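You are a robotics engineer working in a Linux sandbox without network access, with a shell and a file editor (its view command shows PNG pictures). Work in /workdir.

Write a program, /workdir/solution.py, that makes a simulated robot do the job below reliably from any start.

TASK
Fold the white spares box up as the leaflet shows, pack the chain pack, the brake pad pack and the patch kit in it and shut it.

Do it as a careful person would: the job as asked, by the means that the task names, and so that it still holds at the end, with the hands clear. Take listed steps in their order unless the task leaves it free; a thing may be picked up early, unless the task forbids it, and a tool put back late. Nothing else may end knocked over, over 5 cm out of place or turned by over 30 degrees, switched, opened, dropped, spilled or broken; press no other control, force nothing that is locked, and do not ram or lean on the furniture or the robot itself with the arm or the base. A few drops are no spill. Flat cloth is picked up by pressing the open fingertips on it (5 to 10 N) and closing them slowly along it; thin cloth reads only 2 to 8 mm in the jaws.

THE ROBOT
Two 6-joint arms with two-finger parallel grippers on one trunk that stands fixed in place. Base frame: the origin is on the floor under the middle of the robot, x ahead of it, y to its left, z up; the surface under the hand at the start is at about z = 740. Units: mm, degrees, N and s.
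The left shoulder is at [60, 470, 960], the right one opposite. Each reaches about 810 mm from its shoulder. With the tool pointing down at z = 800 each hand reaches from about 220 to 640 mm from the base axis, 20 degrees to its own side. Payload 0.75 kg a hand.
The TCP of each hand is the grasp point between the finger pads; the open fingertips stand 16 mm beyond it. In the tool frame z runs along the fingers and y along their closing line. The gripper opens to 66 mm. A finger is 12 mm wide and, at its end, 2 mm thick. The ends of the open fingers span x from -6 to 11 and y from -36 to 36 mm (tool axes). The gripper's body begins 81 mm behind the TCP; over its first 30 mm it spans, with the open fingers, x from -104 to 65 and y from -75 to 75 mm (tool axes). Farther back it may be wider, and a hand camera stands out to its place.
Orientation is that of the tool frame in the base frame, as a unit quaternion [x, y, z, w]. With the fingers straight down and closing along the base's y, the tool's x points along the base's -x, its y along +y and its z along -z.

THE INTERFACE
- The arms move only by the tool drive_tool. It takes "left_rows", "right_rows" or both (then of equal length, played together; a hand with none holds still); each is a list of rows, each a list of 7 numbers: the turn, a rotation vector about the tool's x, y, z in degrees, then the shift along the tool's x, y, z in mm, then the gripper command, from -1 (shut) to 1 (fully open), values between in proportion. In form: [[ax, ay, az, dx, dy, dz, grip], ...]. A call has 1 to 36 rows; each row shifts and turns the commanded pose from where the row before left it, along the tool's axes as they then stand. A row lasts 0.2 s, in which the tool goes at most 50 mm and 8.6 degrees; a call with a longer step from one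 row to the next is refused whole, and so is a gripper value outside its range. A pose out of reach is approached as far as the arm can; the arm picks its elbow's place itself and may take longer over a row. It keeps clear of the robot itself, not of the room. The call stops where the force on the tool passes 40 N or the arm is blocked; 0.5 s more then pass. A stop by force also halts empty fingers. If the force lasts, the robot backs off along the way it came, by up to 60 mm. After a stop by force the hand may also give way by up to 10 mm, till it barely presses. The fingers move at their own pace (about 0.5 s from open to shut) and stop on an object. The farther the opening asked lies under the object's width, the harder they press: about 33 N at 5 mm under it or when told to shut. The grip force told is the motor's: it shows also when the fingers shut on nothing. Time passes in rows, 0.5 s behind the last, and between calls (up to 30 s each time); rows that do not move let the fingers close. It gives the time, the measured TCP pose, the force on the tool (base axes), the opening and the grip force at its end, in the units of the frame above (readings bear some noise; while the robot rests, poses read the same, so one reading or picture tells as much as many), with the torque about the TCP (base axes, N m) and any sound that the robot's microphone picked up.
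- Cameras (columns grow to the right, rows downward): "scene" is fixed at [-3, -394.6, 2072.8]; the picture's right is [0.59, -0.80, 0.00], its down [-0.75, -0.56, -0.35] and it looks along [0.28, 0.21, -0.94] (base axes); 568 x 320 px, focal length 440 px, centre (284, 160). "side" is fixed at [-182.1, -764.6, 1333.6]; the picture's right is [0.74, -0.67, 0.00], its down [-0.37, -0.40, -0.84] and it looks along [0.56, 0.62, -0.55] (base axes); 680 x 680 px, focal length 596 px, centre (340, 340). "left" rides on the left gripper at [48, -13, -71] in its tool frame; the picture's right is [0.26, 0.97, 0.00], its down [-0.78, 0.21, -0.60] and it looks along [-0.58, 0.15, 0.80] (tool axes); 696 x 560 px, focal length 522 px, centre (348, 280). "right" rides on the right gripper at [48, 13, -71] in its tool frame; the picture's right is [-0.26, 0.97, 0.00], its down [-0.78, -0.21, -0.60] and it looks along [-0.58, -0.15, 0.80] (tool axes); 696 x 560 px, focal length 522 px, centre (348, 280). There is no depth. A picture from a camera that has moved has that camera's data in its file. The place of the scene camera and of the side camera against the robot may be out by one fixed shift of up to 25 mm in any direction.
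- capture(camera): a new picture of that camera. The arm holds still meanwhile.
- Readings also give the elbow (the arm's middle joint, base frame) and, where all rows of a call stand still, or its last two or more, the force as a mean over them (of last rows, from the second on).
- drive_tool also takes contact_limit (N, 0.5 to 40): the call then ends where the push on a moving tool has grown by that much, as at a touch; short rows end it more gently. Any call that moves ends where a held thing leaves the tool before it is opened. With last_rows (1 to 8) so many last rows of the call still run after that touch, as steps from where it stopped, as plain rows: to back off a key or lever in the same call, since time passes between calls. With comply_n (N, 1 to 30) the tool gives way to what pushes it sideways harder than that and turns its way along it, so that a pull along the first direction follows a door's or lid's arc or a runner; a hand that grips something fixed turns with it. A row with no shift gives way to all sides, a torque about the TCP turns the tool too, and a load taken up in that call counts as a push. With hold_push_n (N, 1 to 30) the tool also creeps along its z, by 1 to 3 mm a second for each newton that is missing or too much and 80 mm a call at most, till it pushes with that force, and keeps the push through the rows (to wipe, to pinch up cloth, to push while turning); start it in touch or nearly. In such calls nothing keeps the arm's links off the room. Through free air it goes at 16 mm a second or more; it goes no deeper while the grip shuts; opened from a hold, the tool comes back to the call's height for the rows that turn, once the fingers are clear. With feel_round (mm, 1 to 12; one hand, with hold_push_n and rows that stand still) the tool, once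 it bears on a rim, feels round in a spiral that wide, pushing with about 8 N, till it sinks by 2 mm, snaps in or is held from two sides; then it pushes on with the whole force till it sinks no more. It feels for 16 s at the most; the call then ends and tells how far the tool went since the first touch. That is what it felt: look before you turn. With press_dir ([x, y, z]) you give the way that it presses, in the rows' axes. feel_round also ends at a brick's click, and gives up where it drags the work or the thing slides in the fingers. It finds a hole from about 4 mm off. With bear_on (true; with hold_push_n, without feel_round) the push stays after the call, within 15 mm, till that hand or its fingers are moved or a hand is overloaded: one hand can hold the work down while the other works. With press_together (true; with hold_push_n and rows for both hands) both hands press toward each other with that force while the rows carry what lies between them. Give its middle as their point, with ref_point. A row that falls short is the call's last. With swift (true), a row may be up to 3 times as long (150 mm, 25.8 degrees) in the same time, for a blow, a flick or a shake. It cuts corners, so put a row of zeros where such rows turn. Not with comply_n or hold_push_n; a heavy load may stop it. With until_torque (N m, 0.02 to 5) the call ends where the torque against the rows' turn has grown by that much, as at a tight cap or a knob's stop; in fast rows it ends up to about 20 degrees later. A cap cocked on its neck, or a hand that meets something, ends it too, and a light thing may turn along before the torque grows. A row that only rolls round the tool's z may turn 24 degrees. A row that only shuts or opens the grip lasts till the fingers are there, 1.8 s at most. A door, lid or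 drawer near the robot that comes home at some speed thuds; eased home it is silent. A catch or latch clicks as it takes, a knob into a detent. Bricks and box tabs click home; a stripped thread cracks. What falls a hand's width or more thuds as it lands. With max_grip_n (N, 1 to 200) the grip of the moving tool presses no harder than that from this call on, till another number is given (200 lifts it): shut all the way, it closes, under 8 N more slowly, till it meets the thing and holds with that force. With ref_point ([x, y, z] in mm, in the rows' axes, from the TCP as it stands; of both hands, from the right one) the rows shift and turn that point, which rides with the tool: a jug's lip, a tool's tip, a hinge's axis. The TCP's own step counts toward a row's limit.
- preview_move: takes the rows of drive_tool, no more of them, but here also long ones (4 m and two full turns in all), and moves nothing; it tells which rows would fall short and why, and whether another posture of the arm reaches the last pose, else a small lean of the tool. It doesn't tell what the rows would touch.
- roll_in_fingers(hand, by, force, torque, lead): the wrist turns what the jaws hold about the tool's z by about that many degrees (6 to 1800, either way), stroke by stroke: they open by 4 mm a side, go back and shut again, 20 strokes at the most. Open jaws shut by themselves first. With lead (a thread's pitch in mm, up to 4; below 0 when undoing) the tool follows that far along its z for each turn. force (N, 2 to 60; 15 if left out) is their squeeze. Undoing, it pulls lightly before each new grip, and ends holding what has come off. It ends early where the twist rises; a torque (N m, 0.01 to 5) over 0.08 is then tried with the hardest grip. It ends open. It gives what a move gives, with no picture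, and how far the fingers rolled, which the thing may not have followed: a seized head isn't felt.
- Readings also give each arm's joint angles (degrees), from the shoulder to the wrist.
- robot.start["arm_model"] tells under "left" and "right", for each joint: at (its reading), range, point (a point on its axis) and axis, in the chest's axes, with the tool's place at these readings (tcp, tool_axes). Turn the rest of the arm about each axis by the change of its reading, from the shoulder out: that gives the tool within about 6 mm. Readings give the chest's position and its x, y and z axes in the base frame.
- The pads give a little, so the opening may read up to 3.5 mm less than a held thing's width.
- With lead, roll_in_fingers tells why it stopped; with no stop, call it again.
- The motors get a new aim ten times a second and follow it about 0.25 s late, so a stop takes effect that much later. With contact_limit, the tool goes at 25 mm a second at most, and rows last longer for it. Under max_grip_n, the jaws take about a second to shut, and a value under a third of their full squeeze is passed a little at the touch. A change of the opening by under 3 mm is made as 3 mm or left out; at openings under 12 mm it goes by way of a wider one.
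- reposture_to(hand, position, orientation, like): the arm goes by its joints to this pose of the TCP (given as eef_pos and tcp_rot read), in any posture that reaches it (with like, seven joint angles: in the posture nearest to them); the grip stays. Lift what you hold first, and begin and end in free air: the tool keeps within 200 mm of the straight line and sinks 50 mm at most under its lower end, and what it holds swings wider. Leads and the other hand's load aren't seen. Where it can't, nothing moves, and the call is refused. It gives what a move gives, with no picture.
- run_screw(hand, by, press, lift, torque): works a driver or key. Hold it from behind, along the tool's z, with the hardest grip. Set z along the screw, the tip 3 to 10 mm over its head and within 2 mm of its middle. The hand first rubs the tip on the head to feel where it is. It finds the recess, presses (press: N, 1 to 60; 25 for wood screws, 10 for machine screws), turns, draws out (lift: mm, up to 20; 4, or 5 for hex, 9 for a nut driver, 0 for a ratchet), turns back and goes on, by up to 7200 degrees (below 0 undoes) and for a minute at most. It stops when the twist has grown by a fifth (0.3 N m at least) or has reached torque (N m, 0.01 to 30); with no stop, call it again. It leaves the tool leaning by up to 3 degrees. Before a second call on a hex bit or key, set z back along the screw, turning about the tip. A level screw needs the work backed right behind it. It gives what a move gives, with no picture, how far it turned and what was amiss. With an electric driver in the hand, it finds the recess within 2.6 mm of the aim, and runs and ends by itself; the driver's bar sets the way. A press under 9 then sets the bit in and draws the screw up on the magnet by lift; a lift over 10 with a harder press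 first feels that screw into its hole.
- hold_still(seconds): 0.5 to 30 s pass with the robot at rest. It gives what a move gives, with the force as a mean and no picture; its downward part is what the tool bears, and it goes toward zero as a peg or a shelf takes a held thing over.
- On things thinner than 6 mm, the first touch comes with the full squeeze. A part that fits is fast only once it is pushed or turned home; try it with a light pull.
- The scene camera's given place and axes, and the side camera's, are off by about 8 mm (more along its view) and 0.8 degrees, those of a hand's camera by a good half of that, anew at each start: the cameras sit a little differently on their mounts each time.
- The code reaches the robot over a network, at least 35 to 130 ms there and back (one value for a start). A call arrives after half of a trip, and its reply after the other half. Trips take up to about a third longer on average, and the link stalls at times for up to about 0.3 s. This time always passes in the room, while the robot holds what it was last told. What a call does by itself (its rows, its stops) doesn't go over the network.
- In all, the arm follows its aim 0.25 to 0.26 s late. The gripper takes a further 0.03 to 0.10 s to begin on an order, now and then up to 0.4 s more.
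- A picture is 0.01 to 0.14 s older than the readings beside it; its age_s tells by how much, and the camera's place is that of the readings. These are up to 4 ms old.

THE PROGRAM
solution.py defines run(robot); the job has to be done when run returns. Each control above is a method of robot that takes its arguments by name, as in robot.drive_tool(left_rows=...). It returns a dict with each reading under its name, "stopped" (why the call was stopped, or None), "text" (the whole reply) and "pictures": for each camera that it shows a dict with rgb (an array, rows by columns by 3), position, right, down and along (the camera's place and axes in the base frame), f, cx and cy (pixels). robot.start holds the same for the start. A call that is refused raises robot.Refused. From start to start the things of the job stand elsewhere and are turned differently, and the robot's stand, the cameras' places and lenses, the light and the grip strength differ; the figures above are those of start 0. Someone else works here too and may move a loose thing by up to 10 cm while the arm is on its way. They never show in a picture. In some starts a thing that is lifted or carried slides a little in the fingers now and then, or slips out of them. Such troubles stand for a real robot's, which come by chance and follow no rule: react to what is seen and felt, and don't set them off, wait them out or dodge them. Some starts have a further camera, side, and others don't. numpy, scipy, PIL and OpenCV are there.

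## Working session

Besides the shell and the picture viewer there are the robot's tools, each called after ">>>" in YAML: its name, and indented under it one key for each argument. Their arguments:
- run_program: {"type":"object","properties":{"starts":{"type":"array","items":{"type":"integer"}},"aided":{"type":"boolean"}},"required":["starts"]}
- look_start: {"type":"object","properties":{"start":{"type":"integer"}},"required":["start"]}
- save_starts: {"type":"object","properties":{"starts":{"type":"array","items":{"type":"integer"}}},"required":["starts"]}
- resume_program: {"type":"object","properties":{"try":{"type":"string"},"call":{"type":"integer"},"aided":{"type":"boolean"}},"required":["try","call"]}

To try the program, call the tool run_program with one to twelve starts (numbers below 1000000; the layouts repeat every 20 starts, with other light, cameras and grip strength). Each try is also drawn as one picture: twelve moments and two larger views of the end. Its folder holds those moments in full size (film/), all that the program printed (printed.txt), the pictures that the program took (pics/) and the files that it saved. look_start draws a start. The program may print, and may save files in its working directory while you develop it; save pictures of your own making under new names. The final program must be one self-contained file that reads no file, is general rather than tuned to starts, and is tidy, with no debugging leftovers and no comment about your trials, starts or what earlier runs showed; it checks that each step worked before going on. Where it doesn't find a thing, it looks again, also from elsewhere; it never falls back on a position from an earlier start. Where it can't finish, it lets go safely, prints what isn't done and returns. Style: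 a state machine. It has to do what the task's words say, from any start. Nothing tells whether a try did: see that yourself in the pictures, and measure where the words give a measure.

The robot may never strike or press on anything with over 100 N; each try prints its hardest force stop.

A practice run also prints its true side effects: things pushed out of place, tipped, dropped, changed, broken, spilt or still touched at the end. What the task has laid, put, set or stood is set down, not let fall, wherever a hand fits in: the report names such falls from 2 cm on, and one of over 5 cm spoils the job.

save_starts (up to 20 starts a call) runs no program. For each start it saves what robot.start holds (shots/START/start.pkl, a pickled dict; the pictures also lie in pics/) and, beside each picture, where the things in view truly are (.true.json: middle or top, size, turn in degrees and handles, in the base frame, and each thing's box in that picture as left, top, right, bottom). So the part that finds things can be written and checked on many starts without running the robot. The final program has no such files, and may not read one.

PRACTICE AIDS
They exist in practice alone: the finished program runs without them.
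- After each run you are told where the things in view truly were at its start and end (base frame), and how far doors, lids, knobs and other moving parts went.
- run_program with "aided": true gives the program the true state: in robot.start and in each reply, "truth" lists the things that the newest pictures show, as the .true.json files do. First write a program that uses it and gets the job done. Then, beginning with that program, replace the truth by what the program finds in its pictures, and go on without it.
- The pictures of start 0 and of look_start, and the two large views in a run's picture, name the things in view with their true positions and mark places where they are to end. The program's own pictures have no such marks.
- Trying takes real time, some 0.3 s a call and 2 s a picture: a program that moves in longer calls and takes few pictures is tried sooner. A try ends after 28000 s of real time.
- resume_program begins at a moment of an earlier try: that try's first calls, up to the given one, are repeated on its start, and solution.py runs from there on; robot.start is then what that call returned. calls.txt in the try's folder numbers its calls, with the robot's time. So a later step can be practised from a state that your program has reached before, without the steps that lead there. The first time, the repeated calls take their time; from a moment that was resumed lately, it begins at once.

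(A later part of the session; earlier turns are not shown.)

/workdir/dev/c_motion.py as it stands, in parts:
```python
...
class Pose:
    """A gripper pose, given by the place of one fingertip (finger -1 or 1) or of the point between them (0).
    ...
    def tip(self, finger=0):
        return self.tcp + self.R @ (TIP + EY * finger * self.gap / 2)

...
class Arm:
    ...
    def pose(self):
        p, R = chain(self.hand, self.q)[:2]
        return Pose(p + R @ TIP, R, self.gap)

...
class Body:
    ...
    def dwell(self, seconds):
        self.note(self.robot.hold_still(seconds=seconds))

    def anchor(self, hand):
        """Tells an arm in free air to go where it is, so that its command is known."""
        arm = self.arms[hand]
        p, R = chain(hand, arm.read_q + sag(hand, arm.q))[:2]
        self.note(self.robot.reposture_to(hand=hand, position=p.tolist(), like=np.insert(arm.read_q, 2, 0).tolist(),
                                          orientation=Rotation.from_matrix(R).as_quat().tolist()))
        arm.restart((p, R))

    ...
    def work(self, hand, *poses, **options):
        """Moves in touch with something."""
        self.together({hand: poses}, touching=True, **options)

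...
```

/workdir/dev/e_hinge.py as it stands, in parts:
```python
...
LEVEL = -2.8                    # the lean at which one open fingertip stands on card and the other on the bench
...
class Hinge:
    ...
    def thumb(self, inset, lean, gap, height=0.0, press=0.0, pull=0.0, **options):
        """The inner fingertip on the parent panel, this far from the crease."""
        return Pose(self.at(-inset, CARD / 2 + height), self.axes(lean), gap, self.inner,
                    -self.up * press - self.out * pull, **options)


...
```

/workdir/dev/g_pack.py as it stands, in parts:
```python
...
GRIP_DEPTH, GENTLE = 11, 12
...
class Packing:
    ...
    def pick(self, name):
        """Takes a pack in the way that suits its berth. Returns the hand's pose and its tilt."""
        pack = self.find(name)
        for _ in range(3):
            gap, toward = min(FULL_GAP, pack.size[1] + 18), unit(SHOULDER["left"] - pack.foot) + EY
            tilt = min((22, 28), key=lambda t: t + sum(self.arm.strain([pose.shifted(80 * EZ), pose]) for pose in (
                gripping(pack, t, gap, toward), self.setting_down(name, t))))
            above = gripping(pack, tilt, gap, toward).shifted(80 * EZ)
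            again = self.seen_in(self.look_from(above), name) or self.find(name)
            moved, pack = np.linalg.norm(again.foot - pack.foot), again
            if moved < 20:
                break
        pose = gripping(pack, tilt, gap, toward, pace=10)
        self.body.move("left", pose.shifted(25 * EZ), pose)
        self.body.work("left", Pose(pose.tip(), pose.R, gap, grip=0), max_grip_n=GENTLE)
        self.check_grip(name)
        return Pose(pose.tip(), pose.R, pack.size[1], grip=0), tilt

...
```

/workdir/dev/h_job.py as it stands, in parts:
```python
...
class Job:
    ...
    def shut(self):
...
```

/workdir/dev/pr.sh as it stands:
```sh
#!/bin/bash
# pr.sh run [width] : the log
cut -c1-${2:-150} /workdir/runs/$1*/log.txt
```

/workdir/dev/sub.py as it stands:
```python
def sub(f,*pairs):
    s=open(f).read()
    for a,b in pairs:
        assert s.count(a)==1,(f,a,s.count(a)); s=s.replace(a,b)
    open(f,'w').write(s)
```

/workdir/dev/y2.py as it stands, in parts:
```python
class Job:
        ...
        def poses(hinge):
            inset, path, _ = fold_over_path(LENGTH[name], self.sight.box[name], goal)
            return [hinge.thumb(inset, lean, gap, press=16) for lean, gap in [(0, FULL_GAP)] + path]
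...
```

```bash
cd /workdir/dev; cat d_sight.py e_hinge.py
```

```text
# ---------------------------------------------------------------- keeping track of the box

SAFE = BENCH + 115              # fingertips at this height pass over everything but the raised lid


class Sight:
    """What is believed of the box, of the arms' joint offsets and of the fixed cameras' errors."""

    def __init__(self, body):
        self.body = body
        doubts = np.r_[500, 500, 0.5, 0.05, 0.05, 180, np.full(len(CREASES), 0.1),
                       np.tile(vec(0.6, 1.0, 1.0, 2.5, 2.5, 2.5), 2), np.tile(vec(15, 15, 18, 0.8, 0.8, 0.8), 2)]
        self.values, self.covariance = np.zeros(len(doubts)), np.diag(doubts ** 2)
        self.values[:3] = 400, -200, BENCH
        self.mounts, self.guesses = dict(MOUNT), []
        self.last_q = {hand: arm.read_q for hand, arm in body.arms.items()}

    @property
    def box(self):
        return box_of(self.values)

    def doubt(self, name):
        k = [BOX_VALUES.index(value) for value in creases_of(name)]
        return np.sqrt(self.covariance[np.ix_(k, k)].sum())

    def doubtful(self):
        return [name for name in CREASES if self.doubt(name) > 3 and name != "rim"]

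    def headroom(self):
        """A height at which fingertips pass over the box."""
        return max(SAFE, place(self.box, EDGE_PANEL, EDGE_FLAT)[:, 2].max() + 45)

    def expect(self, name, value, doubt):
        """Forgets what was known of a value of the box in favour of this guess."""
        k = BOX_VALUES.index(name)
        self.covariance[k], self.covariance[:, k] = 0, 0
        self.values[k], self.covariance[k, k] = value, doubt ** 2

    def loosen(self, name, doubt):
        k = BOX_VALUES.index(name)
        self.covariance[k, k] += doubt ** 2

    def either(self, creases, *outcomes):
        """Takes these creases to stand in one of several ways, each given by their angles and one doubt."""
        self.guesses = [[(name, angle, doubt) for name, angle in zip(creases, angles)] for *angles, doubt in outcomes]
        self.assume(self.guesses[0])
        if len(outcomes) == 1:
            self.guesses = []

    def assume(self, guess):
        self.values, self.covariance = self.values.copy(), self.covariance.copy()
        for expected in guess:
            self.expect(*expected)
        return self

    def stirred(self, shift, turn):
        """Allows for the box having slid by about this much, and for its bent creases having crept."""
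        for name, doubt in (("x", shift), ("y", shift), ("yaw", turn)):
            self.loosen(name, doubt)
        for name in CREASES:
            if abs(self.box[name]) > 3 and self.doubt(name) < 2:
                self.loosen(name, 0.8)

    def learn_mount(self, hand):
        picture = self.body.robot.capture(camera=hand)["pictures"][hand]
        mount, share = find_mount(hand, picture, self.body.arms[hand].gap)
        if share > 0.6:
            self.mounts[hand] = mount
        return share > 0.6

    def view(self, camera):
        """A new picture, posed as believed, with the robot masked out."""
        picture = self.body.robot.capture(camera=camera)["pictures"][camera]
        if camera in HANDS:
            arm = self.body.arms[camera]
            p, R = chain(camera, arm.q)[:2]
            turn, place_in_tool = self.mounts[camera]
            view = View(picture, R @ turn, p + R @ place_in_tool, p, (0.4, 0.15))
            view.basis = jacobian(camera, arm.q)
            self.drift(camera)
        else:
            error = self.values[OF_CAMERA[camera]]
            axes = np.column_stack([picture[key] for key in ("right", "down", "along")])
            view = View(picture, from_rotvec(error[3:]) @ axes, picture["position"] + error[:3], doubt=(0.3, 0.02))
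            view.basis = np.eye(6)
        view.camera = camera
        for hand, arm in self.body.arms.items():
            p, R = chain(hand, arm.q)[:2]
            parts = gripper_parts(hand, arm.gap)
            if hand == camera:
                view.hide([part @ R.T + p for part in parts[:4]], 8)
            else:
                view.hide([part @ R.T + p for part in parts] + arm_parts(hand, arm.q), 10 if camera in HANDS else 4)
        return view

    def drift(self, hand):
        """The offsets change a little with the posture."""
        q = self.body.arms[hand].read_q
        k = np.arange(len(self.values))[OF_CAMERA[hand]]
        self.covariance[k, k] += (min(1.0, abs(q - self.last_q[hand]).max() / 40) * vec(0.05, 0.1, 0.1, 0.3, 0.3, 0.3)) ** 2
        self.last_q[hand] = q

    def best_fit(self, views):
        """Fits the views from several starts: places on the bench first, then angles of each doubtful crease."""
        def fitted(start, reaches=(12, 6, 3)):
            return Fit(self.values, self.covariance, views, start, reaches)

        def better(best, fits):
            return max([best] + fits, key=lambda fit: fit.merit)
        best = better(fitted(self.values), [fitted(self.values, (24, 12, 6, 3))])
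        for view in views:
            own = OF_CAMERA[view.camera]
            astray = np.sqrt(np.diag(view.basis @ self.covariance[own, own] @ view.basis.T))
            shift = np.hypot(max(self.doubt("x"), self.doubt("y")), astray[:3].max() + 3 * astray[3:].max())
            if best.share < 0.85 or best.count < 25 or shift > 20:
                reach, turn = min(200, 6 + 3 * shift), min(180, 2 + 3 * np.hypot(self.doubt("yaw"), astray[5]))
                view.correct(np.zeros(6))
                start = self.values.copy()
                start[[0, 1, 5]] += search_bench(self.box, view, reach, turn, np.clip(reach / 12, 2.5, 12))
                best = better(best, [fitted(start), fitted(start, (24, 12, 6, 3))])
        for name in self.doubtful() * (1 if best.share > 0.8 else 2):
            k = BOX_VALUES.index(name)
            angles = self.values[k] + self.doubt(name) * np.linspace(-3, 3, 1 + 2 * int(np.ceil(self.doubt(name) / 3)))
            starts = [np.r_[best.values[:k], angle, best.values[k + 1:]] for angle in angles if -8 < angle < 125]
            best = better(best, [fitted(start, (8, 4, 3)) for start in starts])
        return better(best, [fitted(best.values, (6, 3))])

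    def look(self, *cameras, least=40):
        """Updates the belief from new pictures. True if they bear it out, False if they don't, None if they show too little."""
        views = [self.view(camera) for camera in cameras]
        fits = [(copy.copy(self).assume(guess).best_fit(views), guess) for guess in self.guesses or [[]]]
        fit, best = max(fits, key=lambda pair: pair[0].merit)
        self.fit = fit #dev
        if len(fits) > 1: log('merits', *(f'{f.merit:.0f}' for f, _ in fits)) #dev
        if fit.count < least or fit.share < 0.68:
            return False if fit.sought >= 30 and fit.share < 0.5 else None
        rivals = [guess for other, guess in fits if other is not fit and other.merit > fit.merit - 15]
        self.assume(best)
        self.guesses = rivals and rivals + [best]
        unseen = [(name, self.box[name], self.doubt(name)) for name in self.doubtful() if not fit.bears_out(name)]
        self.values, self.covariance = fit.values, fit.covariance
        self.assume(unseen)
        for hand, arm in self.body.arms.items():
            arm.recalibrate(self.values[OF_CAMERA[hand]])
        return True


def viewpoint(hand, target, heading, tilt, distance):
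    """An open hand whose camera looks at a target along a heading, past the fingertips."""
    turn, place_in_tool = MOUNT[hand]
    R = frame(heading * sin(tilt) - EZ * cos(tilt), np.cross(EZ, heading))
    return Pose(target + R @ (TIP - place_in_tool - distance * turn @ unit((0, -0.2, 1))), R, FULL_GAP)


class Lookout:
    """Takes the hands' cameras to where they show the box."""

    def __init__(self, body, sight):
        self.body, self.sight, self.arms = body, sight, body.arms
        self.pressing = set()

    def go(self, hand, poses):
        """Goes to the first of these poses that is within easy reach."""
        pose = next((pose for pose in poses if self.arms[hand].strain([pose]) < 40), None)
        if pose is None:
            return False
        aim = self.arms[hand].aim
        if np.linalg.norm(pose.tip() - aim.tip()) > 30 or abs(pose.R - aim.R).max() > 0.15 or aim.grip < FULL_GAP:
            self.body.travel(hand, pose, self.sight.headroom() if hand == "right" else SAFE)
        return True

    def stand_by(self, hand):
        """Takes a hand out of the other's way, to where it watches the box from the front or from behind."""
        middle = np.clip(self.sight.box.origin, (320, -300, BENCH + 20), (430, -100, BENCH + 20))
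        if hand == "left":
            self.go(hand, [viewpoint(hand, middle - 60 * EY, -EY, 32, 560)])
        else:
            self.go(hand, [viewpoint(hand, middle, EY, 15, distance) for distance in (430, 400)])

    def survey(self):
        """Finds the blank, and learns from it where the hands and their cameras truly are."""
        sight = self.sight
        for hand in HANDS:
            self.body.anchor(hand)
        found = sight.look("scene")
        for hand in HANDS:
            if not sight.learn_mount(hand):
                self.stand_by(hand)
                sight.learn_mount(hand)
        for hand in HANDS:
            if not found:
                self.stand_by(hand)
                found = sight.look("scene")
        if not found and not sight.look("right"):
            raise Setback("the blank is not to be seen")
        sight.look("right")
        self.stand_by("right")
        sight.look("right")
        for u, v, spin in ((0, 190, 0), (-40, 200, 70), (0, 200, -60)):
            tip = sight.box.at(u, v, 150)
            if self.go("left", [Pose(tip, leaning("left", tip, tilt, spin), FULL_GAP) for tilt in (22, 32)]):
                sight.look("left")
        self.stand_by("left")
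        for u, v, spin in ((20, 60, 90), (20, -120, -80), (-40, 0, 0)):
            tip = sight.box.at(u, v, 170)
            if self.go("right", [Pose(tip, rot(EZ, spin) @ DOWN, FULL_GAP), Pose(tip, leaning("right", tip, 25), FULL_GAP)]):
                sight.look("right")

    def inspect(self):
        """Looks, from further sides if need be, until the box's place and the angles of its creases are known."""
        sight, misses = self.sight, 0
        if "left" not in self.pressing:
            self.stand_by("left")
        for heading in (None, 45, 135, 90, 0, 180):
            if heading is not None:
                panel = (sight.doubtful() + ["base"])[0] if not misses else "base"
                target = middle_of(sight.box, panel)
                distance = 300 + 50 * (panel == "base") + max(0, sight.headroom() - target[2] - 130)
                if not self.go("right", [viewpoint("right", target, rot(EZ, heading) @ EX, tilt, distance) for tilt in (12, 0, 25)]):
                    continue
            seen = sight.look(*(hand for hand in HANDS if hand not in self.pressing), *["scene"] * (misses > 0))
            if seen and not sight.doubtful() and not sight.guesses:
                return
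            misses = 0 if seen else misses + 1
            if misses:
                sight.stirred(12 * misses ** 2, 3 * misses ** 2)
            for name in CREASES if misses == 2 else ():
                if sight.box[name] > 3 and name != "rim":
                    sight.loosen(name, 8)
        if misses:
            raise Setback("the box is not to be made out")
        sight.guesses = []
        sight.assume([(name, sight.box[name], 2) for name in sight.doubtful()])


# ---------------------------------------------------------------- working a crease

LENGTH = {"far side": 53.5, "near side": 53.5, "far wing": 45.2, "near wing": 45.2, "flap": 46.0, "inner": 55.4,
          "front": 61.0}
GRASP_AT = {"far side": (0, 30, -30), "near side": (0, 30, -30), "far wing": (17,), "near wing": (-17,),
            "flap": (0, 30, -30), "inner": (0,), "front": (0,)}
SET_SHARE = 0.6                 # of the angle at which a crease is held for some seconds, this much stays
LEVEL = -2.8                    # the lean at which one open fingertip stands on card and the other on the bench


def sprung_back(name, peak):
    return max(0.0, 0.577 * (peak - 14.8 * len(creases_of(name))))


class Hinge:
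    """The plane across a crease: `out` along the unfolded panel, `up` from its parent, `along` the crease."""

    def __init__(self, box, name, along=0.0, flip=1, slant=0.0):
        first = creases_of(name)[0]
        point, self.axis = box.crease(first)
        self.up = box.placed[PANELS[first][0]][0][:, 2]
        self.out = np.cross(self.up, self.axis)
        self.origin = point + self.axis * along + self.out * (RIM / 2 if name == "inner" else 0)
        self.outer, self.inner, self.slant = flip, -flip, slant

    def at(self, out, up):
        return self.origin + self.out * out + self.up * up

    def polar(self, radius, angle):
        return self.at(radius * cos(angle), radius * sin(angle))

    def axes(self, lean):
        """Fingers that close across the crease, the hand leaning toward the parent by this angle."""
        across = self.out * cos(lean) + self.up * sin(lean)
        return rot(across, self.slant) @ frame(self.out * sin(lean) - self.up * cos(lean), self.outer * across)

    def thumb(self, inset, lean, gap, height=0.0, press=0.0, pull=0.0, **options):
        """The inner fingertip on the parent panel, this far from the crease."""
        return Pose(self.at(-inset, CARD / 2 + height), self.axes(lean), gap, self.inner,
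                    -self.up * press - self.out * pull, **options)


def astride(hinge, height, lean, gap, **options):
    """The outer fingertip on an upright wall's outside, this high over its crease."""
    return Pose(hinge.at(CARD / 2, height), hinge.axes(lean), gap, hinge.outer, **options)


def gap_on_edge(length, inset, angle, lean):
    """The opening at which the outer finger keeps the hold that it took on the edge of a panel at this angle."""
    depth = length * sin(angle)
    across = depth + inset * sin(lean)
    return inset * cos(lean) + np.sqrt(max(0.0, length ** 2 - across ** 2)) - 0.1 * depth


def fold_over_path(length, angle, goal):
    """The thumb's inset, and the leans and openings that take the outer fingertip round the crease toward the goal."""
    inset = min(length + 5, FULL_GAP - 5.5 - length * (cos(angle) - 0.1 * sin(angle)))
    first, last = FULL_GAP - inset, np.clip(0.55 * inset, 17, 26)
    path, peak = [], angle
    for turn in np.linspace(0, goal, 17)[1:]:
        radius = first + (last - first) * min(1, turn / 90)
        tip = vec(inset + radius * cos(turn) + CARD / 2 * sin(turn), radius * sin(turn) - CARD / 2 * (1 + cos(turn)))
        lean, gap = np.degrees(np.arctan2(tip[1], tip[0])), min(FULL_GAP, np.linalg.norm(tip))
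        edge = vec(inset + length * cos(turn), length * sin(turn))
        if lean > 48 or gap < 14 or edge @ (cos(lean) - 0.1 * sin(lean), sin(lean) + 0.1 * cos(lean)) < 2:
            break
        path.append((lean, gap))
        peak = turn
    return inset, path, peak


def swung(box, angle):
    """The box with its lid swung up by this angle: the back wall takes most of it until it stands upright."""
    lid = max(angle - 90, angle / 5.5)
    return box.but({"back": angle - lid, "lid": lid})


def pinch(box, panel, spot, toward, flip, gap=0.0, sink=0.0, **options):
    """A finger on each face of a panel, their tips at a spot of the flat blank and pointing `toward` in its plane."""
    R = box.placed[panel][0]
    return Pose(box.at(*spot, CARD / 2, panel) - sink * EZ, frame(R @ vec(*toward, 0), flip * R[:, 2]), gap, **options)


def backed_off(pose, distance, pace=25.0):
    return pose.shifted(-distance * pose.R[:, 2], pace)


def leaning(hand, tip, tilt, spin=0.0):
    """Fingers that point down and, by this tilt, away from the hand's shoulder."""
    away = unit((tip - SHOULDER[hand]) * (1, 1, 0))
    return frame(away * sin(tilt) - EZ * cos(tilt), np.cross(EZ, away)) @ rot(EZ, spin)
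```

```bash
cd /workdir/dev; cat f_folds.py
```

```text
# ---------------------------------------------------------------- folding

class Folds:
    """The ways of folding a crease and of moving the blank."""

    def __init__(self, lookout):
        self.lookout, self.body, self.sight, self.arms = lookout, lookout.body, lookout.sight, lookout.arms

    def approach(self, hand, plan, ways, height=100):
        """Picks the easiest way for plan(box, *way), looks from above its first pose, and returns that way."""
        costs = []
        for toll, *way in ways:
            poses = plan(self.sight.box, *way)
            costs.append(toll + self.arms[hand].strain([poses[0].shifted(height * EZ)] + poses))
        if min(costs) == np.inf:
            raise OutOfReach("the place is out of reach")
        way = ways[int(np.argmin(costs))][1:]
        self.cost = f'[{min(costs):.0f} ' + ' '.join(map(str, way)) + ']' #dev
        first = plan(self.sight.box, *way)[0]
        self.body.travel(hand, Pose(first.tip() + height * EZ, first.R, FULL_GAP), self.sight.headroom() if hand == "right" else SAFE)
        if self.sight.look(hand, least=10) is False:
            raise Setback("the box is not where it was")
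        return way

    def over_crease(self, name, plan):
        ways = [(abs(along) / 3 + 4 * abs(slant), along, flip, slant)
                for along in GRASP_AT[name] for flip in (1, -1) for slant in (0, 10, -10)]
        way = self.approach("right", lambda box, *way: plan(Hinge(box, name, *way), bend(box, name)), ways)
        return Hinge(self.sight.box, name, *way), bend(self.sight.box, name)

    def expect(self, name, angle, doubt=10):
        """Takes this as the likely bend of a crease."""
        self.sight.expect(name, angle - bend(self.sight.box, name) + self.sight.box[name], doubt)
        if name == "inner":
            self.sight.loosen("rim", 3)

    def thumb_stroke(self, name):
        """One fingertip pins the parent panel, the other nips the free edge, and the hand rolls about the first."""
        arm, work, length = self.arms["right"], self.body.work, LENGTH[name]
        top, press = 44, 22
        hinge, angle = self.over_crease(name, lambda h, _: [h.thumb(8, LEVEL, FULL_GAP), h.thumb(8, top, 40)])
        margin, aside = (-1.5, 12 + angle / 5) if name == "front" else (4.5, angle / 5)
        inset = min(FULL_GAP - margin - gap_on_edge(length, 0, angle, 0), 11 + angle / 3)
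        gap = gap_on_edge(length, inset, angle, LEVEL)
        wide = min(FULL_GAP, gap + 5 + angle / 8)
        self.sight.stirred(8, 2)
        self.sight.loosen(name, 12)
        self.body.move("right", hinge.thumb(inset - aside, LEVEL, wide, (70 if name == "front" else 22) + length * sin(angle)),
                       hinge.thumb(inset - aside, LEVEL, wide, 10, pace=12), hinge.thumb(inset, LEVEL, wide, 6, pace=6))
        work("right", hinge.thumb(inset, LEVEL, wide, pace=4), hinge.thumb(inset, LEVEL, wide, press=press))
        press += np.clip(27 - arm.force[2], -8, 10)
        work("right", hinge.thumb(inset, LEVEL, gap, press=press, grip=wide), hinge.thumb(inset, LEVEL, gap, press=press, grip=gap - 14),
             max_grip_n=12)
        slid = gap - arm.gap
        log(f's{slid:.0f}F{arm.force[2]:.0f}') #dev
        leans = np.r_[np.linspace(LEVEL, 14, 7)[1:], np.linspace(14, top, 6)[1:]]
        gaps = [gap_on_edge(length, inset, angle, lean) - slid for lean in leans]
        work("right", *(hinge.thumb(inset, lean, g, press=press - lean / 6, grip=max(0, g - 9)) for lean, g in zip(leans, gaps)))
        where(self, hinge, name) #dev
        peak = top + np.degrees(np.arcsin(min(1, (inset - slid) * sin(top) / length + sin(angle))))
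        held = arm.squeeze > 5 or angle > 20
        self.expect(name, max(angle, sprung_back(name, peak)) if held else angle + 4)
        work("right", hinge.thumb(inset, top, arm.gap, press=5, grip=arm.gap),
             *(hinge.thumb(inset, top - 10 * t, arm.gap + (FULL_GAP - arm.gap) * t, press=4) for t in (0.25, 0.5, 0.75, 1, 1)),
             hinge.thumb(inset, top - 15, FULL_GAP, 15), hinge.thumb(inset, 5, FULL_GAP, 60), hinge.thumb(inset, 5, FULL_GAP, 150),
             max_grip_n=200)

    def fold_over(self, name, goal):
        """One fingertip pins the parent panel while the other goes round the crease, behind the raised panel."""
        def plan(hinge, angle):
            inset, path, _ = fold_over_path(LENGTH[name], angle, goal)
            return [hinge.thumb(inset, lean, gap, press=16) for lean, gap in [(0, FULL_GAP)] + path]
        hinge, angle = self.over_crease(name, plan)
        inset, path, peak = fold_over_path(LENGTH[name], angle, goal)
        poses = plan(hinge, angle)
        self.sight.stirred(8, 2.5)
        self.expect(name, max(angle, SET_SHARE * (peak - 10)), 14)
        self.body.move("right", hinge.thumb(inset - 8, 0, FULL_GAP, 60), hinge.thumb(inset - 8, 0, FULL_GAP, 15, pace=15),
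                       hinge.thumb(inset, 0, FULL_GAP, 7, pace=6))
        self.body.work("right", hinge.thumb(inset, 0, FULL_GAP, pace=4), *poses, poses[-1], max_grip_n=200)
        self.body.dwell(9)
        log(f'a{inset:.0f} pk{peak:.0f}'); where(self, hinge, name) #dev
        self.body.work("right", *(hinge.thumb(inset, lean, gap, press=8) for lean, gap in path[-2:5:-2]),
                       hinge.thumb(inset, 15, FULL_GAP, press=4), hinge.thumb(inset, 5, FULL_GAP, 60), hinge.thumb(inset, 5, FULL_GAP, 150))

    def pinch_and_lean(self, name, force):
        """Takes a side wall by its faces, swings it over as far as the hand can lean and presses it further down."""
        radius, steepest, goal = 36, 142, 152

        def held(hinge, angle, gap=0.0, sink=0.0, **options):
            return Pose(hinge.polar(radius, angle) - sink * EZ, hinge.axes(min(angle, steepest) - 90), gap, **options)

        def plan(hinge, angle):
            lean = np.clip(angle - 62, -30, 0)
            tip = hinge.at(LENGTH[name] * cos(angle) + 9 + (LENGTH[name] * sin(angle) - 27) * np.tan(np.radians(lean)), 27)
            return [Pose(tip, hinge.axes(lean), 50, hinge.outer), held(hinge, lean + 90, pace=5),
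                    held(hinge, lean + 90, sink=2, grip=0)] + [
                held(hinge, a, sink=4 * min(1, (a - lean - 90) / 40), grip=0, pace=14) for a in np.linspace(lean + 95, steepest, 6)]
        hinge, angle = self.over_crease(name, plan)
        poses = plan(hinge, angle)
        self.sight.stirred(10, 3)
        self.sight.loosen(name, 10)
        self.body.move("right", backed_off(poses[0], 55), backed_off(poses[0], 0, 12))
        self.body.work("right", *poses[1:3], max_grip_n=200)
        if not 0.8 < self.arms["right"].gap < 6:
            raise Setback(f"the {name} is not between the fingers")
        self.body.work("right", *poses[3:])
        self.body.work("right", held(hinge, goal, grip=0, push=-force * EZ), max_grip_n=6)
        self.body.dwell(14)
        where(self, hinge, name) #dev
        self.sight.expect(name, 88, 5)
        for ear in (name.replace("side", "front ear"), name.replace("side", "back ear")):
            self.sight.expect(ear, self.sight.box[ear] - 10, 7)
        self.body.work("right", *(held(hinge, a, grip=0, pace=14) for a in np.linspace(steepest, 95, 4)),
                       held(hinge, 95, grip=24), max_grip_n=200)
        self.withdraw("right", held(hinge, 95, 24))

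    def shove(self, panel, target):
        """Drags the middle of a flat panel to a place by pressing on it."""
        def plan(box, tilt, spin):
            start = middle_of(box, panel)
            R, shift = leaning("right", start, tilt, spin), np.r_[target[:2] - start[:2], 0]
            return [Pose(start, R, 0), Pose(start, R, 0, push=-12 * EZ),
                    Pose(start + shift, R, 0, push=6 * unit(shift) - 12 * EZ, pace=12), Pose(start + shift, R, 0, push=-3 * EZ)]
        poses = plan(self.sight.box, *self.approach("right", plan, [(tilt + abs(spin) / 10, tilt, spin) for tilt in (0, 15, 28)
                                                                     for spin in (0, 90, -90)]))
        self.body.move("right", poses[0].shifted(10 * EZ))
        shift = poses[-1].tip() - poses[0].tip()
        for name, step in zip("xy", shift):
            self.sight.expect(name, self.sight.box[name] + 0.8 * step, 4 + 0.3 * np.linalg.norm(shift))
        self.sight.stirred(0, 2 + 0.08 * np.linalg.norm(shift))
        self.body.work("right", poses[0].shifted(0, 5), *poses[1:])
        self.lift_off("right")

    def take(self, hand, pose, shut):
        """Slides the open fingers onto a panel and shuts them."""
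        self.body.move(hand, backed_off(pose, 45), backed_off(pose, 0, 12))
        self.body.work(hand, Pose(shut.tip(), shut.R, 14, pace=6), Pose(shut.tip(), shut.R, 14, grip=0), max_grip_n=200)
        self.arms[hand].aim = shut
        if not 0.8 < self.arms[hand].gap < 7:
            raise Setback("the card is not between the fingers")

    def let_go(self, hand, pose, gap=20):
        self.body.work(hand, pose, Pose(pose.tip(), pose.R, gap, grip=gap))
        self.withdraw(hand, Pose(pose.tip(), pose.R, gap))

    def withdraw(self, hand, pose):
        clear = backed_off(pose, 55)
        self.body.move(hand, clear, Pose(clear.tip() + 60 * EZ, clear.R, FULL_GAP))

    def carry(self, x, y, yaw):
        """Moves the box on the bench by one of its side walls."""
        def plan(box, s, along, flip, slant):
            name = "far side" if s > 0 else "near side"
            def hold(box, **options):
                return pinch(box, name, (s * 126, along), (-s * cos(slant), sin(slant)), flip, **options)
            held = box.but({name: 90 if box[name] > 78 else 80})
            beyond = np.clip(0.12 * (vec(x, y) - box.origin[:2]), -5, 5)
            there = held.but({"x": x + beyond[0], "y": y + beyond[1], "yaw": yaw})
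            return [hold(box.but({name: (box[name] + held[name]) / 2}), gap=32), hold(held, grip=0), hold(there, grip=0, pace=12)]
        ways = [(abs(slant) + abs(along) / 4 + 20 * (along > 0), s, along, flip, slant) for s in (1, -1) for along in (-40, 0, 40)
                for flip in (1, -1) for slant in (0, 15, 30) if self.sight.box["far side" if s > 0 else "near side"] > 55]
        way = self.approach("right", plan, ways)
        beside, held, there = plan(self.sight.box, *way)
        self.sight.stirred(6, 2)
        self.take("right", beside, held)
        self.sight.loosen("far side" if way[0] > 0 else "near side", 2)
        for name, value, doubt in (("x", x, 8), ("y", y, 8), ("yaw", yaw, 4)):
            self.sight.expect(name, value, doubt)
        self.let_go("right", there, 30)

    def hold_down(self, spot, panel):
        """Leaves the left hand's shut fingertips pressing on a flat panel, its larger camera turned away from the work."""
        def plan(box, tilt, spin):
            tip = box.at(*spot, CARD, panel)
            return [Pose(tip, leaning("left", tip, tilt, spin), 0)]
        ways = [(2 * abs(tilt - 24), tilt, spin) for tilt in (20, 25, 30) for spin in (145, -145)]
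        pose, = plan(self.sight.box, *self.approach("left", plan, ways))
        self.press("left", pose, 12)

    def press(self, hand, pose, force):
        self.body.move(hand, pose.shifted(70 * EZ), pose.shifted(12 * EZ))
        self.sight.stirred(3, 1)
        self.body.work(hand, pose.shifted(0, 5), Pose(pose.tip(), pose.R, pose.gap, push=-force * EZ))
        self.lookout.pressing.add(hand)

    def lift_off(self, hand):
        aim = self.arms[hand].aim
        self.lookout.pressing.discard(hand)
        self.body.move(hand, aim.shifted(8 * EZ, 6), aim.shifted(70 * EZ), Pose(aim.tip() + 130 * EZ, aim.R, FULL_GAP))

    def fold_ear(self, name, goal):
        """Takes an ear by its top edge and turns it well past the right angle, since it springs back."""
        side = PANELS[name][0]
        s, t = (1 if "far" in name else -1), (1 if "front" in name else -1)

        def plan(box, flip):
            def hold(wall, angle, **options):
                return pinch(box.but({side: wall, name: angle}), name, (s * 137, t * (EAR_V + 33)), (-s, 0), flip, **options)
            wall = 89
            return [hold((box[side] + wall) / 2, box[name], gap=30)] + [
                hold(wall, angle, grip=0, pace=20) for angle in np.r_[np.linspace(box[name], goal, 9), 125, 105, 90]]
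        way = self.approach("right", plan, [(0, flip) for flip in (1, -1)])
        beside, *held = plan(self.sight.box, *way)
        self.sight.stirred(6, 2)
        self.sight.loosen(side, 2)
        self.sight.loosen(name, 8)
        self.take("right", beside, held[0])
        self.sight.expect(name, 80, 16)
        self.body.work("right", *held[1:-3])
        self.body.dwell(9)
        log(f'{self.body.robot.T[name]:.0f}') #dev
        self.body.work("right", *held[-3:-1])
        self.let_go("right", held[-1])

    def pin(self, spot, panel, gap, leans, force=16):
        """Leaves the right hand's fingertips pressing on a flat panel, side by side, the hand leaning toward the lid."""
        def plan(box, lean):
            return [Pose(box.but({"front": 0}).at(*spot, CARD, panel), frame(box.v * sin(lean) - EZ * cos(lean), box.u), gap)]
        pose, = plan(self.sight.box, *self.approach("right", plan, [(20 * k, lean) for k, lean in enumerate(leans)]))
        self.press("right", pose, force)

    def lever_inner_wall(self, goal, along):
        """A finger of the left hand goes under the inner wall and levers it over. Dragging it outward bends the rim."""
        def plan(box, flip, slant):
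            hinge, first = Hinge(box, "inner", along, flip, slant), max(0, bend(box, "inner") - 25)
            R, poses = hinge.axes(-41), []
            for angle in np.linspace(first, goal, 11):
                rim, radius = max(angle - 20 - box["inner"], angle / 3), np.interp(angle, (40, goal), (15, 35))
                tip = box.but({"rim": rim, "inner": angle - rim}).at(along, HALF_V + WALL + RIM + radius, 0, "inner")
                gap = FULL_GAP - (40 * min(1, angle / 65) if along else 0)
                push = 10 * min(1, (angle - first) / 60) * (hinge.up * cos(angle - 37) - hinge.out * sin(angle - 37))
                poses.append(Pose(tip, R, gap, hinge.outer, push - 3 * EZ * (angle == 0), pace=8))
            return [poses[0].shifted(54 * hinge.out + 14 * hinge.up), poses[0].shifted(45 * hinge.out, 6)] + poses
        poses = plan(self.sight.box, *self.approach("left", plan, [(abs(slant), flip, slant) for flip in (1, -1) for slant in (0, -10, -20)]))
        self.sight.stirred(5, 2)
        self.sight.loosen("inner", 15)
        self.body.move("left", poses[0])
        self.body.work("left", *poses[1:], max_grip_n=200)
        self.body.dwell(1 if along else 8)
        T = self.body.robot.T; log(f"{T['front']:.0f},{T['rim']:.0f},{T['inner']:.0f}") #dev
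        inner = max(18, self.sight.box["inner"] + 4)
        self.sight.expect("rim", SET_SHARE * goal - 12 * bool(along) - inner, 8)
        self.sight.expect("inner", inner, 10)
        self.sight.loosen("front", 2.5)
        self.body.work("left", *poses[-2:-9:-1], backed_off(poses[-8], 50))
        self.lift_off("left")

    def roll_front(self):
        """The left hand pushes the front wall up, turns the inner wall down over the ears and squeezes its tabs home.

        The front wall is kept short of upright meanwhile, since it would cam the ears in under the inner wall.
        """
        def plan(box, along, flip, slant):
            hinge = Hinge(box, "front", along, flip)
            poses = [Pose(box.but({"front": angle}).at(-15, HALF_V + 41, 0, "front"), hinge.axes(np.interp(angle, (35, 65), (-46, -53))),
                          FULL_GAP, hinge.outer, pace=12) for angle in np.linspace(box["front"] - 14, 81, 8)]
            for t in np.linspace(0, 1, 10):
                turned = bend(box, "inner") + (155 - bend(box, "inner")) * t + 40 * t * (1 - t)
                rim = box["rim"] + (90 - box["rim"]) * t
                rolled, u = box.but({"front": 81 + 5 * t, "rim": rim, "inner": turned - rim}), -15 + (along + 15) * t
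                behind = rolled.at(u, HALF_V + 38 - 24 * t, 0, "front")
                across = behind - rolled.at(u, HALF_V + WALL + RIM + 40 + 5 * t, 0, "inner")
                hinge.slant, lean = slant * t, np.degrees(np.arctan2(across @ hinge.up, across @ hinge.out))
                poses.append(Pose(behind, hinge.axes(np.clip(lean, -50, -2)), max(14, np.linalg.norm(across)), hinge.outer,
                                  -6 * t * hinge.up, pace=6))
            return [poses[0].shifted(30 * hinge.out + 12 * hinge.up)] + poses + [astride(hinge, 3, 7, 30)]

        self.pin((0, -10), "base", 36, (26, 18))
        way = self.approach("left", plan, [(abs(slant + 24), -28, 1, slant) for slant in (-20, -24, -28, -32)])
        poses = plan(self.sight.box, *way)[:-1]
        self.sight.stirred(8, 3)
        self.body.move("left", poses[0])
        for name, angle in (("front", 50), ("rim", 65), ("inner", 40)):
            self.sight.expect(name, angle, 14)
        self.body.work("left", *poses[1:9], max_grip_n=200)
        show(self, 'a'); log((self.arms["left"].pose().tip(1) - poses[8].tip(1)).round()) #dev
        self.body.work("left", *poses[9:12])
        show(self, 'b') #dev
        further_back = self.arms["right"].aim.shifted(-84 * self.sight.box.v)
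        self.lift_off("right")
        self.press("right", Pose(further_back.tip(), further_back.R, 20), 14)
        self.body.work("left", *poses[12:])
        show(self, 'e') #dev
        if self.arms["left"].gap > 37:
            self.body.work("left", *poses[-2:7:-1])
            raise Setback("the inner wall does not turn down")
        checkpoint(JOB[0], 'turned') #dev
        return self.lock_tabs(way)

    def lock_tabs(self, way):
        """With one fingertip on the floor behind the inner wall's edge, squeezes and rocks until both tabs click home.

        Leaning out lifts the tabs over the floor, leaning in keeps the inner wall off the ears. Later rounds pull as well.
        """
        arm, work, pin = self.arms["left"], self.body.work, self.arms["right"].aim
        hinge, both = Hinge(self.sight.box, "front", *way), self.body.clicks + 2
        for attempt in range(3):
            work("left", astride(hinge, 10, -2, 38, pace=5), astride(hinge, 4, 4, 41, pace=3),
                 *[astride(hinge, 4, 4, 41, push=-12 * EZ)] * 2, astride(hinge, 4, 6, 32, pace=3, push=-10 * EZ),
                 *[astride(hinge, 3, 6, 24, grip=0, pace=3, push=-10 * EZ)] * 2)
            show(self, 1) #dev
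            for turn, (lean, press) in enumerate(((-14, 6), (7, 16)) * 7):
                pull = 12 * hinge.out * (turn % 8 > 4 or attempt > 0)
                self.body.together({"left": [astride(hinge, 2, lean, arm.gap, grip=0, push=pull - press * EZ, pace=6)],
                                    "right": [Pose(pin.tip(), pin.R, pin.gap, push=-pull - 18 * EZ)]}, touching=True)
                show(self, lean) #dev
                if self.body.clicks >= both:
                    break
            self.body.together({"left": [astride(hinge, 4, 0, arm.gap, grip=0, pace=6)], "right": [pin]}, touching=True)
            if self.body.clicks >= both:
                break
        locked = self.body.clicks >= both
        if locked:
            for name in ("front", "far side", "near side", "far front ear", "near front ear"):
                self.sight.expect(name, 89.6, 0.7)
            self.sight.expect("rim", 83.5, 1)
            self.sight.expect("inner", 96, 1)
        else:
            self.sight.either(("front", "rim", "inner"), (50, 65, 40, 14), (88, 78, 92, 3))
        self.let_go("left", astride(hinge, 6, 0, arm.gap, grip=0), arm.gap + 14)
        self.lift_off("right")
        return locked

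    def lift_lid(self):
        """Takes the flap by its faces and lifts the lid off the bench, far enough for it to stay clear."""
        def plan(box, flip, slant):
            def hold(angle, **options):
                return pinch(swung(box, angle), "flap", (0, FLAP_V - 24), (sin(slant), cos(slant)), flip, **options)
            first = box["back"] + box["lid"]
            return [hold(first, gap=32)] + [hold(angle, grip=0, pace=14) for angle in np.linspace(first, 62, 12)]
        ways = [(2 * abs(slant), flip, slant) for flip in (1, -1) for slant in (0, 15, -15)]
        beside, *held = plan(self.sight.box, *self.approach("right", plan, ways))
        self.sight.stirred(4, 2)
        self.take("right", beside, held[0])
        self.sight.expect("back", 18, 8)
        self.sight.expect("lid", 1, 3)
        self.sight.loosen("flap", 3)
        self.body.work("right", *held[1:])
        self.body.dwell(10)
        self.body.work("right", *held[-2:4:-1])
        self.let_go("right", held[4], 30)

    def raise_lid(self):
        """A finger goes under the lid and swings it up, until the back wall has stood upright for a while."""
        def plan(box, flip, slant):
            hinge = Hinge(box, "back", 0, flip, slant)
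            arc = [swung(box, angle).at(0, FLAP_V + 18, 0, "lid") for angle in np.linspace(box["back"] + box["lid"] - 9, 106, 14)]
            poses = [Pose(point, hinge.axes(-41), FULL_GAP, hinge.outer, pace=11) for point in arc]
            return [backed_off(poses[0], 55)] + poses
        ways = [(abs(slant), flip, slant) for flip in (1, -1) for slant in (0, 15, -15)]
        poses = plan(self.sight.box, *self.approach("right", plan, ways))
        self.body.move("right", poses[0])
        self.sight.expect("back", 35, 10)
        self.sight.expect("lid", 3, 6)
        self.sight.loosen("flap", 4)
        for name in ("far back ear", "near back ear"):
            self.sight.expect(name, max(89.5, self.sight.box[name]), 2)
        self.sight.stirred(4, 2)
        self.body.work("right", *poses[1:], max_grip_n=200)
        self.body.dwell(10)
        T = self.body.robot.T; log(f"{T['back']:.0f},{T['lid']:.0f},{T['flap']:.0f}/y{T['y']:.0f}", self.arms['right'].force.round()[1:]) #dev
        self.body.work("right", *poses[-2:-11:-1])
        self.withdraw("right", poses[-10])

    def shut_lid(self):
        """The right fingertips push the lid up from behind and down onto the box, while the left ones guide its flap in.

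        A lid whose crease is bent already is pushed at its foot first, so that the back wall leads.
        """
        def on_lid(box, lean, turn, radius=115, **options):
            R = rot(EZ, turn) @ frame(box.v * sin(lean) - EZ * cos(lean), box.u)
            return Pose(box.at(0, -HALF_V - WALL - radius, 0, "lid"), R, 30, **options)

        def swing(box, *way):
            if box["lid"] < 20:
                arc = [on_lid(swung(box, angle), *way, pace=14) for angle in np.linspace(box["back"] + box["lid"] - 9, 156, 14)]
            else:
                arc = [on_lid(box.but({"back": np.interp(t, (0, 0.5), (box["back"] - 9, 91)),
                                       "lid": box["lid"] + (66 - box["lid"]) * min(1, 1.3 * t)}),
                              *way, np.interp(t, (0.5, 1), (12, 115)), pace=10) for t in np.linspace(0, 1, 13)]
            return [arc[0].shifted(-75 * box.v)] + arc

        def on_flap(box, lean, push=0.0):
            return Pose(box.at(0, FLAP_V - 37, 0, "flap"), frame(-box.v * sin(lean) - EZ * cos(lean), -box.u), 30,
                        push=-push * box.v, pace=5)

        def guide(box, lean):
            arc = [on_flap(box.but({"lid": box["lid"] - t, "flap": box["flap"] + (108 - box["flap"]) * t}), lean, 4 * t)
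                   for t in np.linspace(0, 1, 5)]
            return [arc[0].shifted(14 * box.v + 10 * EZ)] + arc
        def show(k): T = self.body.robot.T; log(f"{k}:{T['back']:.0f},{T['lid']:.0f},{T['flap']:.0f}/y{T['y']:.0f}") #dev
        way = self.approach("right", swing, [(2 * abs(lean - 54) + abs(turn), lean, turn) for lean in (54, 48) for turn in (0, -15)])
        poses, creases, flap = swing(self.sight.box, *way), ("back", "lid", "flap"), self.sight.box["flap"]
        sprung_open = [(back, lid, flap, 7) for back, lid in ((48, 20), (52, 46), (68, 56), (86, 72))]
        self.body.move("right", poses[0])
        self.sight.stirred(3, 1.5)
        try:
            self.body.work("right", *poses[1:], max_grip_n=200)
            self.sight.assume([("back", 89.5, 1.5), ("lid", 66, 2.5)])
            show(1) #dev
            lean, = self.approach("left", guide, [(abs(lean - 32), lean) for lean in (32, 38)], 70)
            box = self.sight.box
            poses = guide(box, lean)
            log(shorten(errors_of(JOB[0], .3))) #dev
            self.body.move("left", poses[0])
            self.body.work("left", *poses[1:])
            show(2) #dev
            entered = on_flap(swung(box, 163).but({"flap": 108}), lean, 4)
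            self.body.together({"left": [entered, entered.shifted(3 * box.v - 4 * EZ)],
                                "right": [on_lid(swung(box, 163), *way, pace=4), on_lid(swung(box, 171), *way, push=-4 * EZ, pace=4)]},
                               touching=True)
            show(3) #dev
            self.body.move("left", entered.shifted(25 * box.v + 5 * EZ, 8), entered.shifted(45 * box.v + 70 * EZ))
            self.body.work("right", on_lid(swung(box, 180), *way, pace=5), on_lid(swung(box, 180), *way, push=-3 * EZ))
            self.body.dwell(15)
            show(4) #dev
            self.lift_off("right")
        finally:
            self.sight.stirred(8, 2)
            self.sight.either(creases, (87.5, 92, 87, 2.5), *sprung_open)
```

```bash
cd /workdir/dev; ./pr.sh 088_start8 150 | sed -n 2,9p; for s in 7 8 9 10; do echo $s; grep -h 'thumb' ../runs/088_start$s/log.txt | sed -E 's/^([0-9]+) thumb ([a-zA-Z]+) .* (s-?[0-9]+F-?[0-9]+)( \(slip\))* ([-0-9,]+)\/.*/\2:\3>\5/' | tr '\n' ' '; echo; done
```

```text
28 thumb FS  > x=395 y=-220 yaw=-4 FS=3  <23r y-11 > s1F17 3/g48/N0/A-5/F14
37 thumb FS  > x=389 FS=8  s-0F16 8/g48/N0/A-7/F18
46 thumb FS  > x=376 FS=19  s1F15 47/g49/N5/A-7/F18
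55 thumb FS  > x=365 FS=30  s1F18 66/g45/N6/A-7/F17
62 shove lid  >  | <59r NOFIT > !! the box is not where it was
70 shove lid  > x=397 yaw=-1 |
80 thumb FS  > FS=54  s3F27 107/g34/N0/A-16/F18
88 fold_ FS  > x=390 FS=69  a33 pk120 118/g29/N0/A-33/F9
7
FS:s2F19>1 FS:s1F21>3 FS:s1F17>12 FS:s1F17>58 FS:s9F29>106 NS:s2F24>47 NS:s2F29>80 inner:s1F20>-0,1,-1 inner:s3F19>-0,7,24 front:s8F25>13,103,14 front:s7F29>52,87,12 front:s7F26>80,78,12 FW:s-2F10>0 FW:s1F12>0 FW:s-1F18>2 FW:s-3F19>7 FW:s-2F17>26 FW:s12F15>116 NW:s3F23>55 NW:s2F29>104 flap:s1F18>6 flap:s0F17>65 flap:s12F24>132 
8
FS:s1F17>3 FS:s-0F16>8 FS:s1F15>47 FS:s1F18>66 FS:s3F27>107 NS:s4F31>46 NS:s7F30>76 NS:s13F23>124 inner:s0F16>-0,0,0 inner:s2F18>-0,0,-0 inner:s3F22>-0,0,12 front:s10F25>45,93,14 front:s10F22>71,79,14 FW:s0F17>1 FW:s-2F15>8 FW:s-2F14>55 FW:s1F16>67 FW:s11F17>128 NW:s4F23>54 NW:s3F25>93 flap:s1F26>50 flap:s3F26>96 
9
FS:s2F16>2 FS:s3F20>46 FS:s3F19>67 FS:s12F22>122 NS:s3F30>52 NS:s1F22>94 inner:s1F18>-0,28,20 front:s9F27>43,98,6 front:s7F25>65,86,6 FW:s-0F15>5 FW:s2F16>52 FW:s2F17>102 NW:s3F23>55 NW:s3F28>107 flap:s0F19>55 flap:s1F22>105 
10
FS:s3F17>0 FS:s2F17>0 FS:s1F19>3 FS:s1F17>47 FS:s0F15>69 FS:s8F27>120 NS:s1F27>52 NS:s-0F26>87 inner:s1F17>-0,4,6 front:s6F26>41,94,9 front:s11F22>68,82,9 FW:s0F17>4 FW:s2F14>53 FW:s2F15>93 NW:s3F30>55 NW:s5F28>94 flap:s1F15>55 flap:s2F19>96 
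```

```bash
cd /workdir/dev; for r in ../runs/088_start* ../runs/082_start*; do echo $r; grep -h 'roll_' $r/log.txt | cut -c1-420; done; grep -h 'turned' ../runs/088_start*/log.txt | cut -c1-200
```

```text
../runs/088_start10
334 roll_  > front=90 inner=96 NS=89 | 1:90,96,64/90,90 g27N32i4 -14:90,70,109/90,89 g14N33i6 7:90,83,98/90,89 g10N33i3
../runs/088_start7
332 roll_  > inner=96 rim=83 front=90 | 1:89,90,72/90,89 g25N30i7 -14:90,76,103/89,88 g15N33i7 7:90,81,98/89,89 g12N33i6
../runs/088_start8
324 roll_  > front=90 rim=84 inner=95 | 1:89,95,65/90,90 g27N21i4 -14:89,80,88/90,90 g19N23i5 7:90,75,93/89,90 g21N23i3 -14:90,70,107/88,89 g15N23i5 7:90,69,108/88,89 g13N23i3 -14:90,74,105/88,89 g15N23i5 7:90,83,97/89,89 g10N23i3
../runs/088_start9
289 roll_  > front=90 rim=82 inner=97 | 1:90,94,66/90,90 g27N29i4 -14:90,69,106/90,89 g14N33i6 7:90,69,107/90,89 g13N32i3 -14:90,74,105/90,89 g15N32i5 7:91,81,98/90,89 g13N33i3
../runs/082_start2
379 roll_  > x=328 y=-170 front=50 rim=25 NFE=80 inner=62 NS=78 FBE=89 | 1:87,15,122/89,89 g37N20i4 -14:85,18,116/89,89 g42N20i12 7:90,21,121/89,89 g35N21i4 -14:90,18,135/89,89 g29N19i8 7:90,23,127/89,89 g30N21i5 -14:91,41,128/90,90 g17N17i6 7:90,47,125/90,90 g16N14i5 -14:90,54,121/90,90 g13N21i5 7:90,55,121/90,90 g13N21i5 -14:90,54,120/90,90 g14N20i6 7:90,55,121/90,90 g12N21i5 -14:90,53,121/90,90 g15N19i6 7:90,56,12
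408 roll_  > front=52 NFE=89 inner=78 NS=89 | a:73,29,71/89,78 g66N0i90 [-2.  3. -3.] b:84,26,74/89,81 g49N5i59 e:91,22,85/88,88 g42N17i51 !! the inner wall does not turn down <411lr rim+38 NS-12 > FIX rim+38 NS-12
../runs/082_start4
308 roll_  > inner=96 rim=83 front=90 | 1:90,71,109/91,89 g9N33i7 -14:90,72,107/91,89 g15N33i7 7:90,81,98/91,89 g12N33i6
../runs/082_start5
411 roll_  > NS=89 inner=98 rim=81 front=90 | 1:88,46,106/90,87 g32N30i5 -14:89,75,96/90,88 g17N33i6 7:90,72,99/90,88 g18N33i5 -14:90,71,108/90,88 g15N31i6 7:90,80,99/90,89 g12N33i5
../runs/082_start6
322 roll_  > NS=89 front=90 rim=83 inner=96 | 1:90,82,82/90,89 g23N24i6 -14:90,72,107/89,88 g15N29i7 7:90,82,98/89,89 g12N30i5
== turned @327 t=793 a:76,83,9/90,87 g66N0i89 [ 2.  3. -4.] b:82,92,13/90,90 g48N1i49 e:89,98,61/90,90 g28N1i10
== turned @325 t=781 a:76,80,12/89,88 g66N0i92 [ 3.  2. -1.] b:80,90,16/90,90 g48N0i52 e:89,98,61/90,90 g29N1i12
== turned @313 t=736 a:75,80,15/88,88 g66N0i89 [ 1.  4. -4.] b:81,89,19/90,90 g46N3i49 e:89,98,58/90,90 g30N1i12
== turned @280 t=704 a:72,86,6/89,87 g66N1i89 [ 2.  4. -3.] b:80,93,11/90,90 g47N0i50 e:89,98,62/90,91 g29N2i8
```

```bash
cd /workdir/dev; cat > /tmp/e.py <<'E'
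from sub import sub
sub('c_motion.py', ('''    def anchor(self, hand):''', '''    def grip(self, hand, *poses, force=200):
        """Shuts the fingers in these poses and waits till they bear on something or have come to rest."""
        arm = self.arms[hand]
        self.work(hand, *poses, max_grip_n=force)
        before = np.inf
        while arm.squeeze < 5 and before - arm.gap > 0.3:
            before = arm.gap
            self.dwell(0.5)

    def anchor(self, hand):'''))
sub('g_pack.py', ('''self.body.work("left", Pose(pose.tip(), pose.R, gap, grip=0), max_grip_n=GENTLE)''', '''self.body.grip("left", Pose(pose.tip(), pose.R, gap, grip=0), force=GENTLE)'''))
sub('f_folds.py', ('''        work("right", hinge.thumb(inset, LEVEL, gap, press=press, grip=wide), hinge.thumb(inset, LEVEL, gap, press=press, grip=gap - 14),
             max_grip_n=12)''', '''        self.body.grip("right", *(hinge.thumb(inset, LEVEL, gap, press=press, grip=grip) for grip in (wide, gap - 14)), force=12)'''),
('''self.body.work("right", *poses[1:3], max_grip_n=200)''', '''self.body.grip("right", *poses[1:3])'''),
('''self.body.work(hand, Pose(shut.tip(), shut.R, 14, pace=6), Pose(shut.tip(), shut.R, 14, grip=0), max_grip_n=200)''',
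 '''self.body.grip(hand, Pose(shut.tip(), shut.R, 14, pace=6), Pose(shut.tip(), shut.R, 14, grip=0))'''))
E
python3 /tmp/e.py; sed -n '/^def gripper_parts/,/^def /p' a_geom.py; grep -n 'EDGE_PANEL\|^def \|^class ' a_geom.py b_vision.py | head -60
```

```text
def gripper_parts(hand, gap):
    """Convex parts of a gripper as corner points in its tool frame."""
    tip = cuboid((-2.3, 7.4), (0, 1.6), (16.6,))
    waist = cuboid((-20, 18), (4.7, 22.5), (-32,))
    heel = cuboid((-25, 28), (6, 28), (-42, -73))
    parts = [(np.vstack(ends) + (0, gap / 2, 0)) * (1, side, 1)
             for side in (-1, 1) for ends in ((tip, waist), (waist, heel))]
    return parts + [cuboid((-26, 22), (-76, 76), (-80, -101)),
                    cuboid((22, 65), MIRROR[hand] * vec(1, 25), (-66, -92)),
                    cuboid((-105, -30), (-25, 25), (-88, -132)),
                    cuboid((-32, 28), (-28, 28), (-101, -225))]


def arm_parts(hand, q):
a_geom.py:14:def vec(*values):
a_geom.py:22:def unit(v):
a_geom.py:27:def cos(degrees):
a_geom.py:31:def sin(degrees):
a_geom.py:35:def wrap(degrees):
a_geom.py:39:def rot(axis, degrees):
a_geom.py:45:def from_rotvec(v):
a_geom.py:49:def to_rotvec(R):
a_geom.py:53:def frame(z, y):
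a_geom.py:75:def chain(hand, q):
a_geom.py:90:def joints_for(hand, p, R, near=None):
a_geom.py:112:def jacobian(hand, q):
a_geom.py:118:def cuboid(xs, ys, zs):
a_geom.py:122:def gripper_parts(hand, gap):
a_geom.py:135:def arm_parts(hand, q):
a_geom.py:152:def symmetric(half):
a_geom.py:156:def make_panels():
a_geom.py:187:class Box:
a_geom.py:221:def creases_of(name):
a_geom.py:226:def bend(box, name):
a_geom.py:230:def middle_of(box, panel):
b_vision.py:5:def sample(image, pixels, order=1):
b_vision.py:9:class View:
b_vision.py:54:def edge_peaks(image, pixels, normals, reach, polarity):
b_vision.py:76:def find_mount(hand, picture, gap):
b_vision.py:106:def pixel_gradient(view, points, normals):
b_vision.py:113:def view_jacobian(view, points, gradient):
b_vision.py:119:def make_edge_points():
b_vision.py:137:EDGE_PANEL, EDGE_FLAT, EDGE_OUT, EDGE_CREASE = make_edge_points()
b_vision.py:140:def carries(crease, panel):
b_vision.py:147:def inside(outline, points):
b_vision.py:154:def first_hit(box, eye, targets):
b_vision.py:173:def place(box, panels, flat):
b_vision.py:178:class Edges:
b_vision.py:182:        panel, flat, out, crease = EDGE_PANEL, EDGE_FLAT, EDGE_OUT, EDGE_CREASE
b_vision.py:209:def box_jacobian(box, panels, points, gradient):
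b_vision.py:217:def search_bench(box, view, reach, turn, step):
b_vision.py:245:def box_of(values):
b_vision.py:249:class Fit:Traceback (most recent call last):
  File "/tmp/e.py", line 1, in <module>
    from sub import sub
ModuleNotFoundError: No module named 'sub'
```

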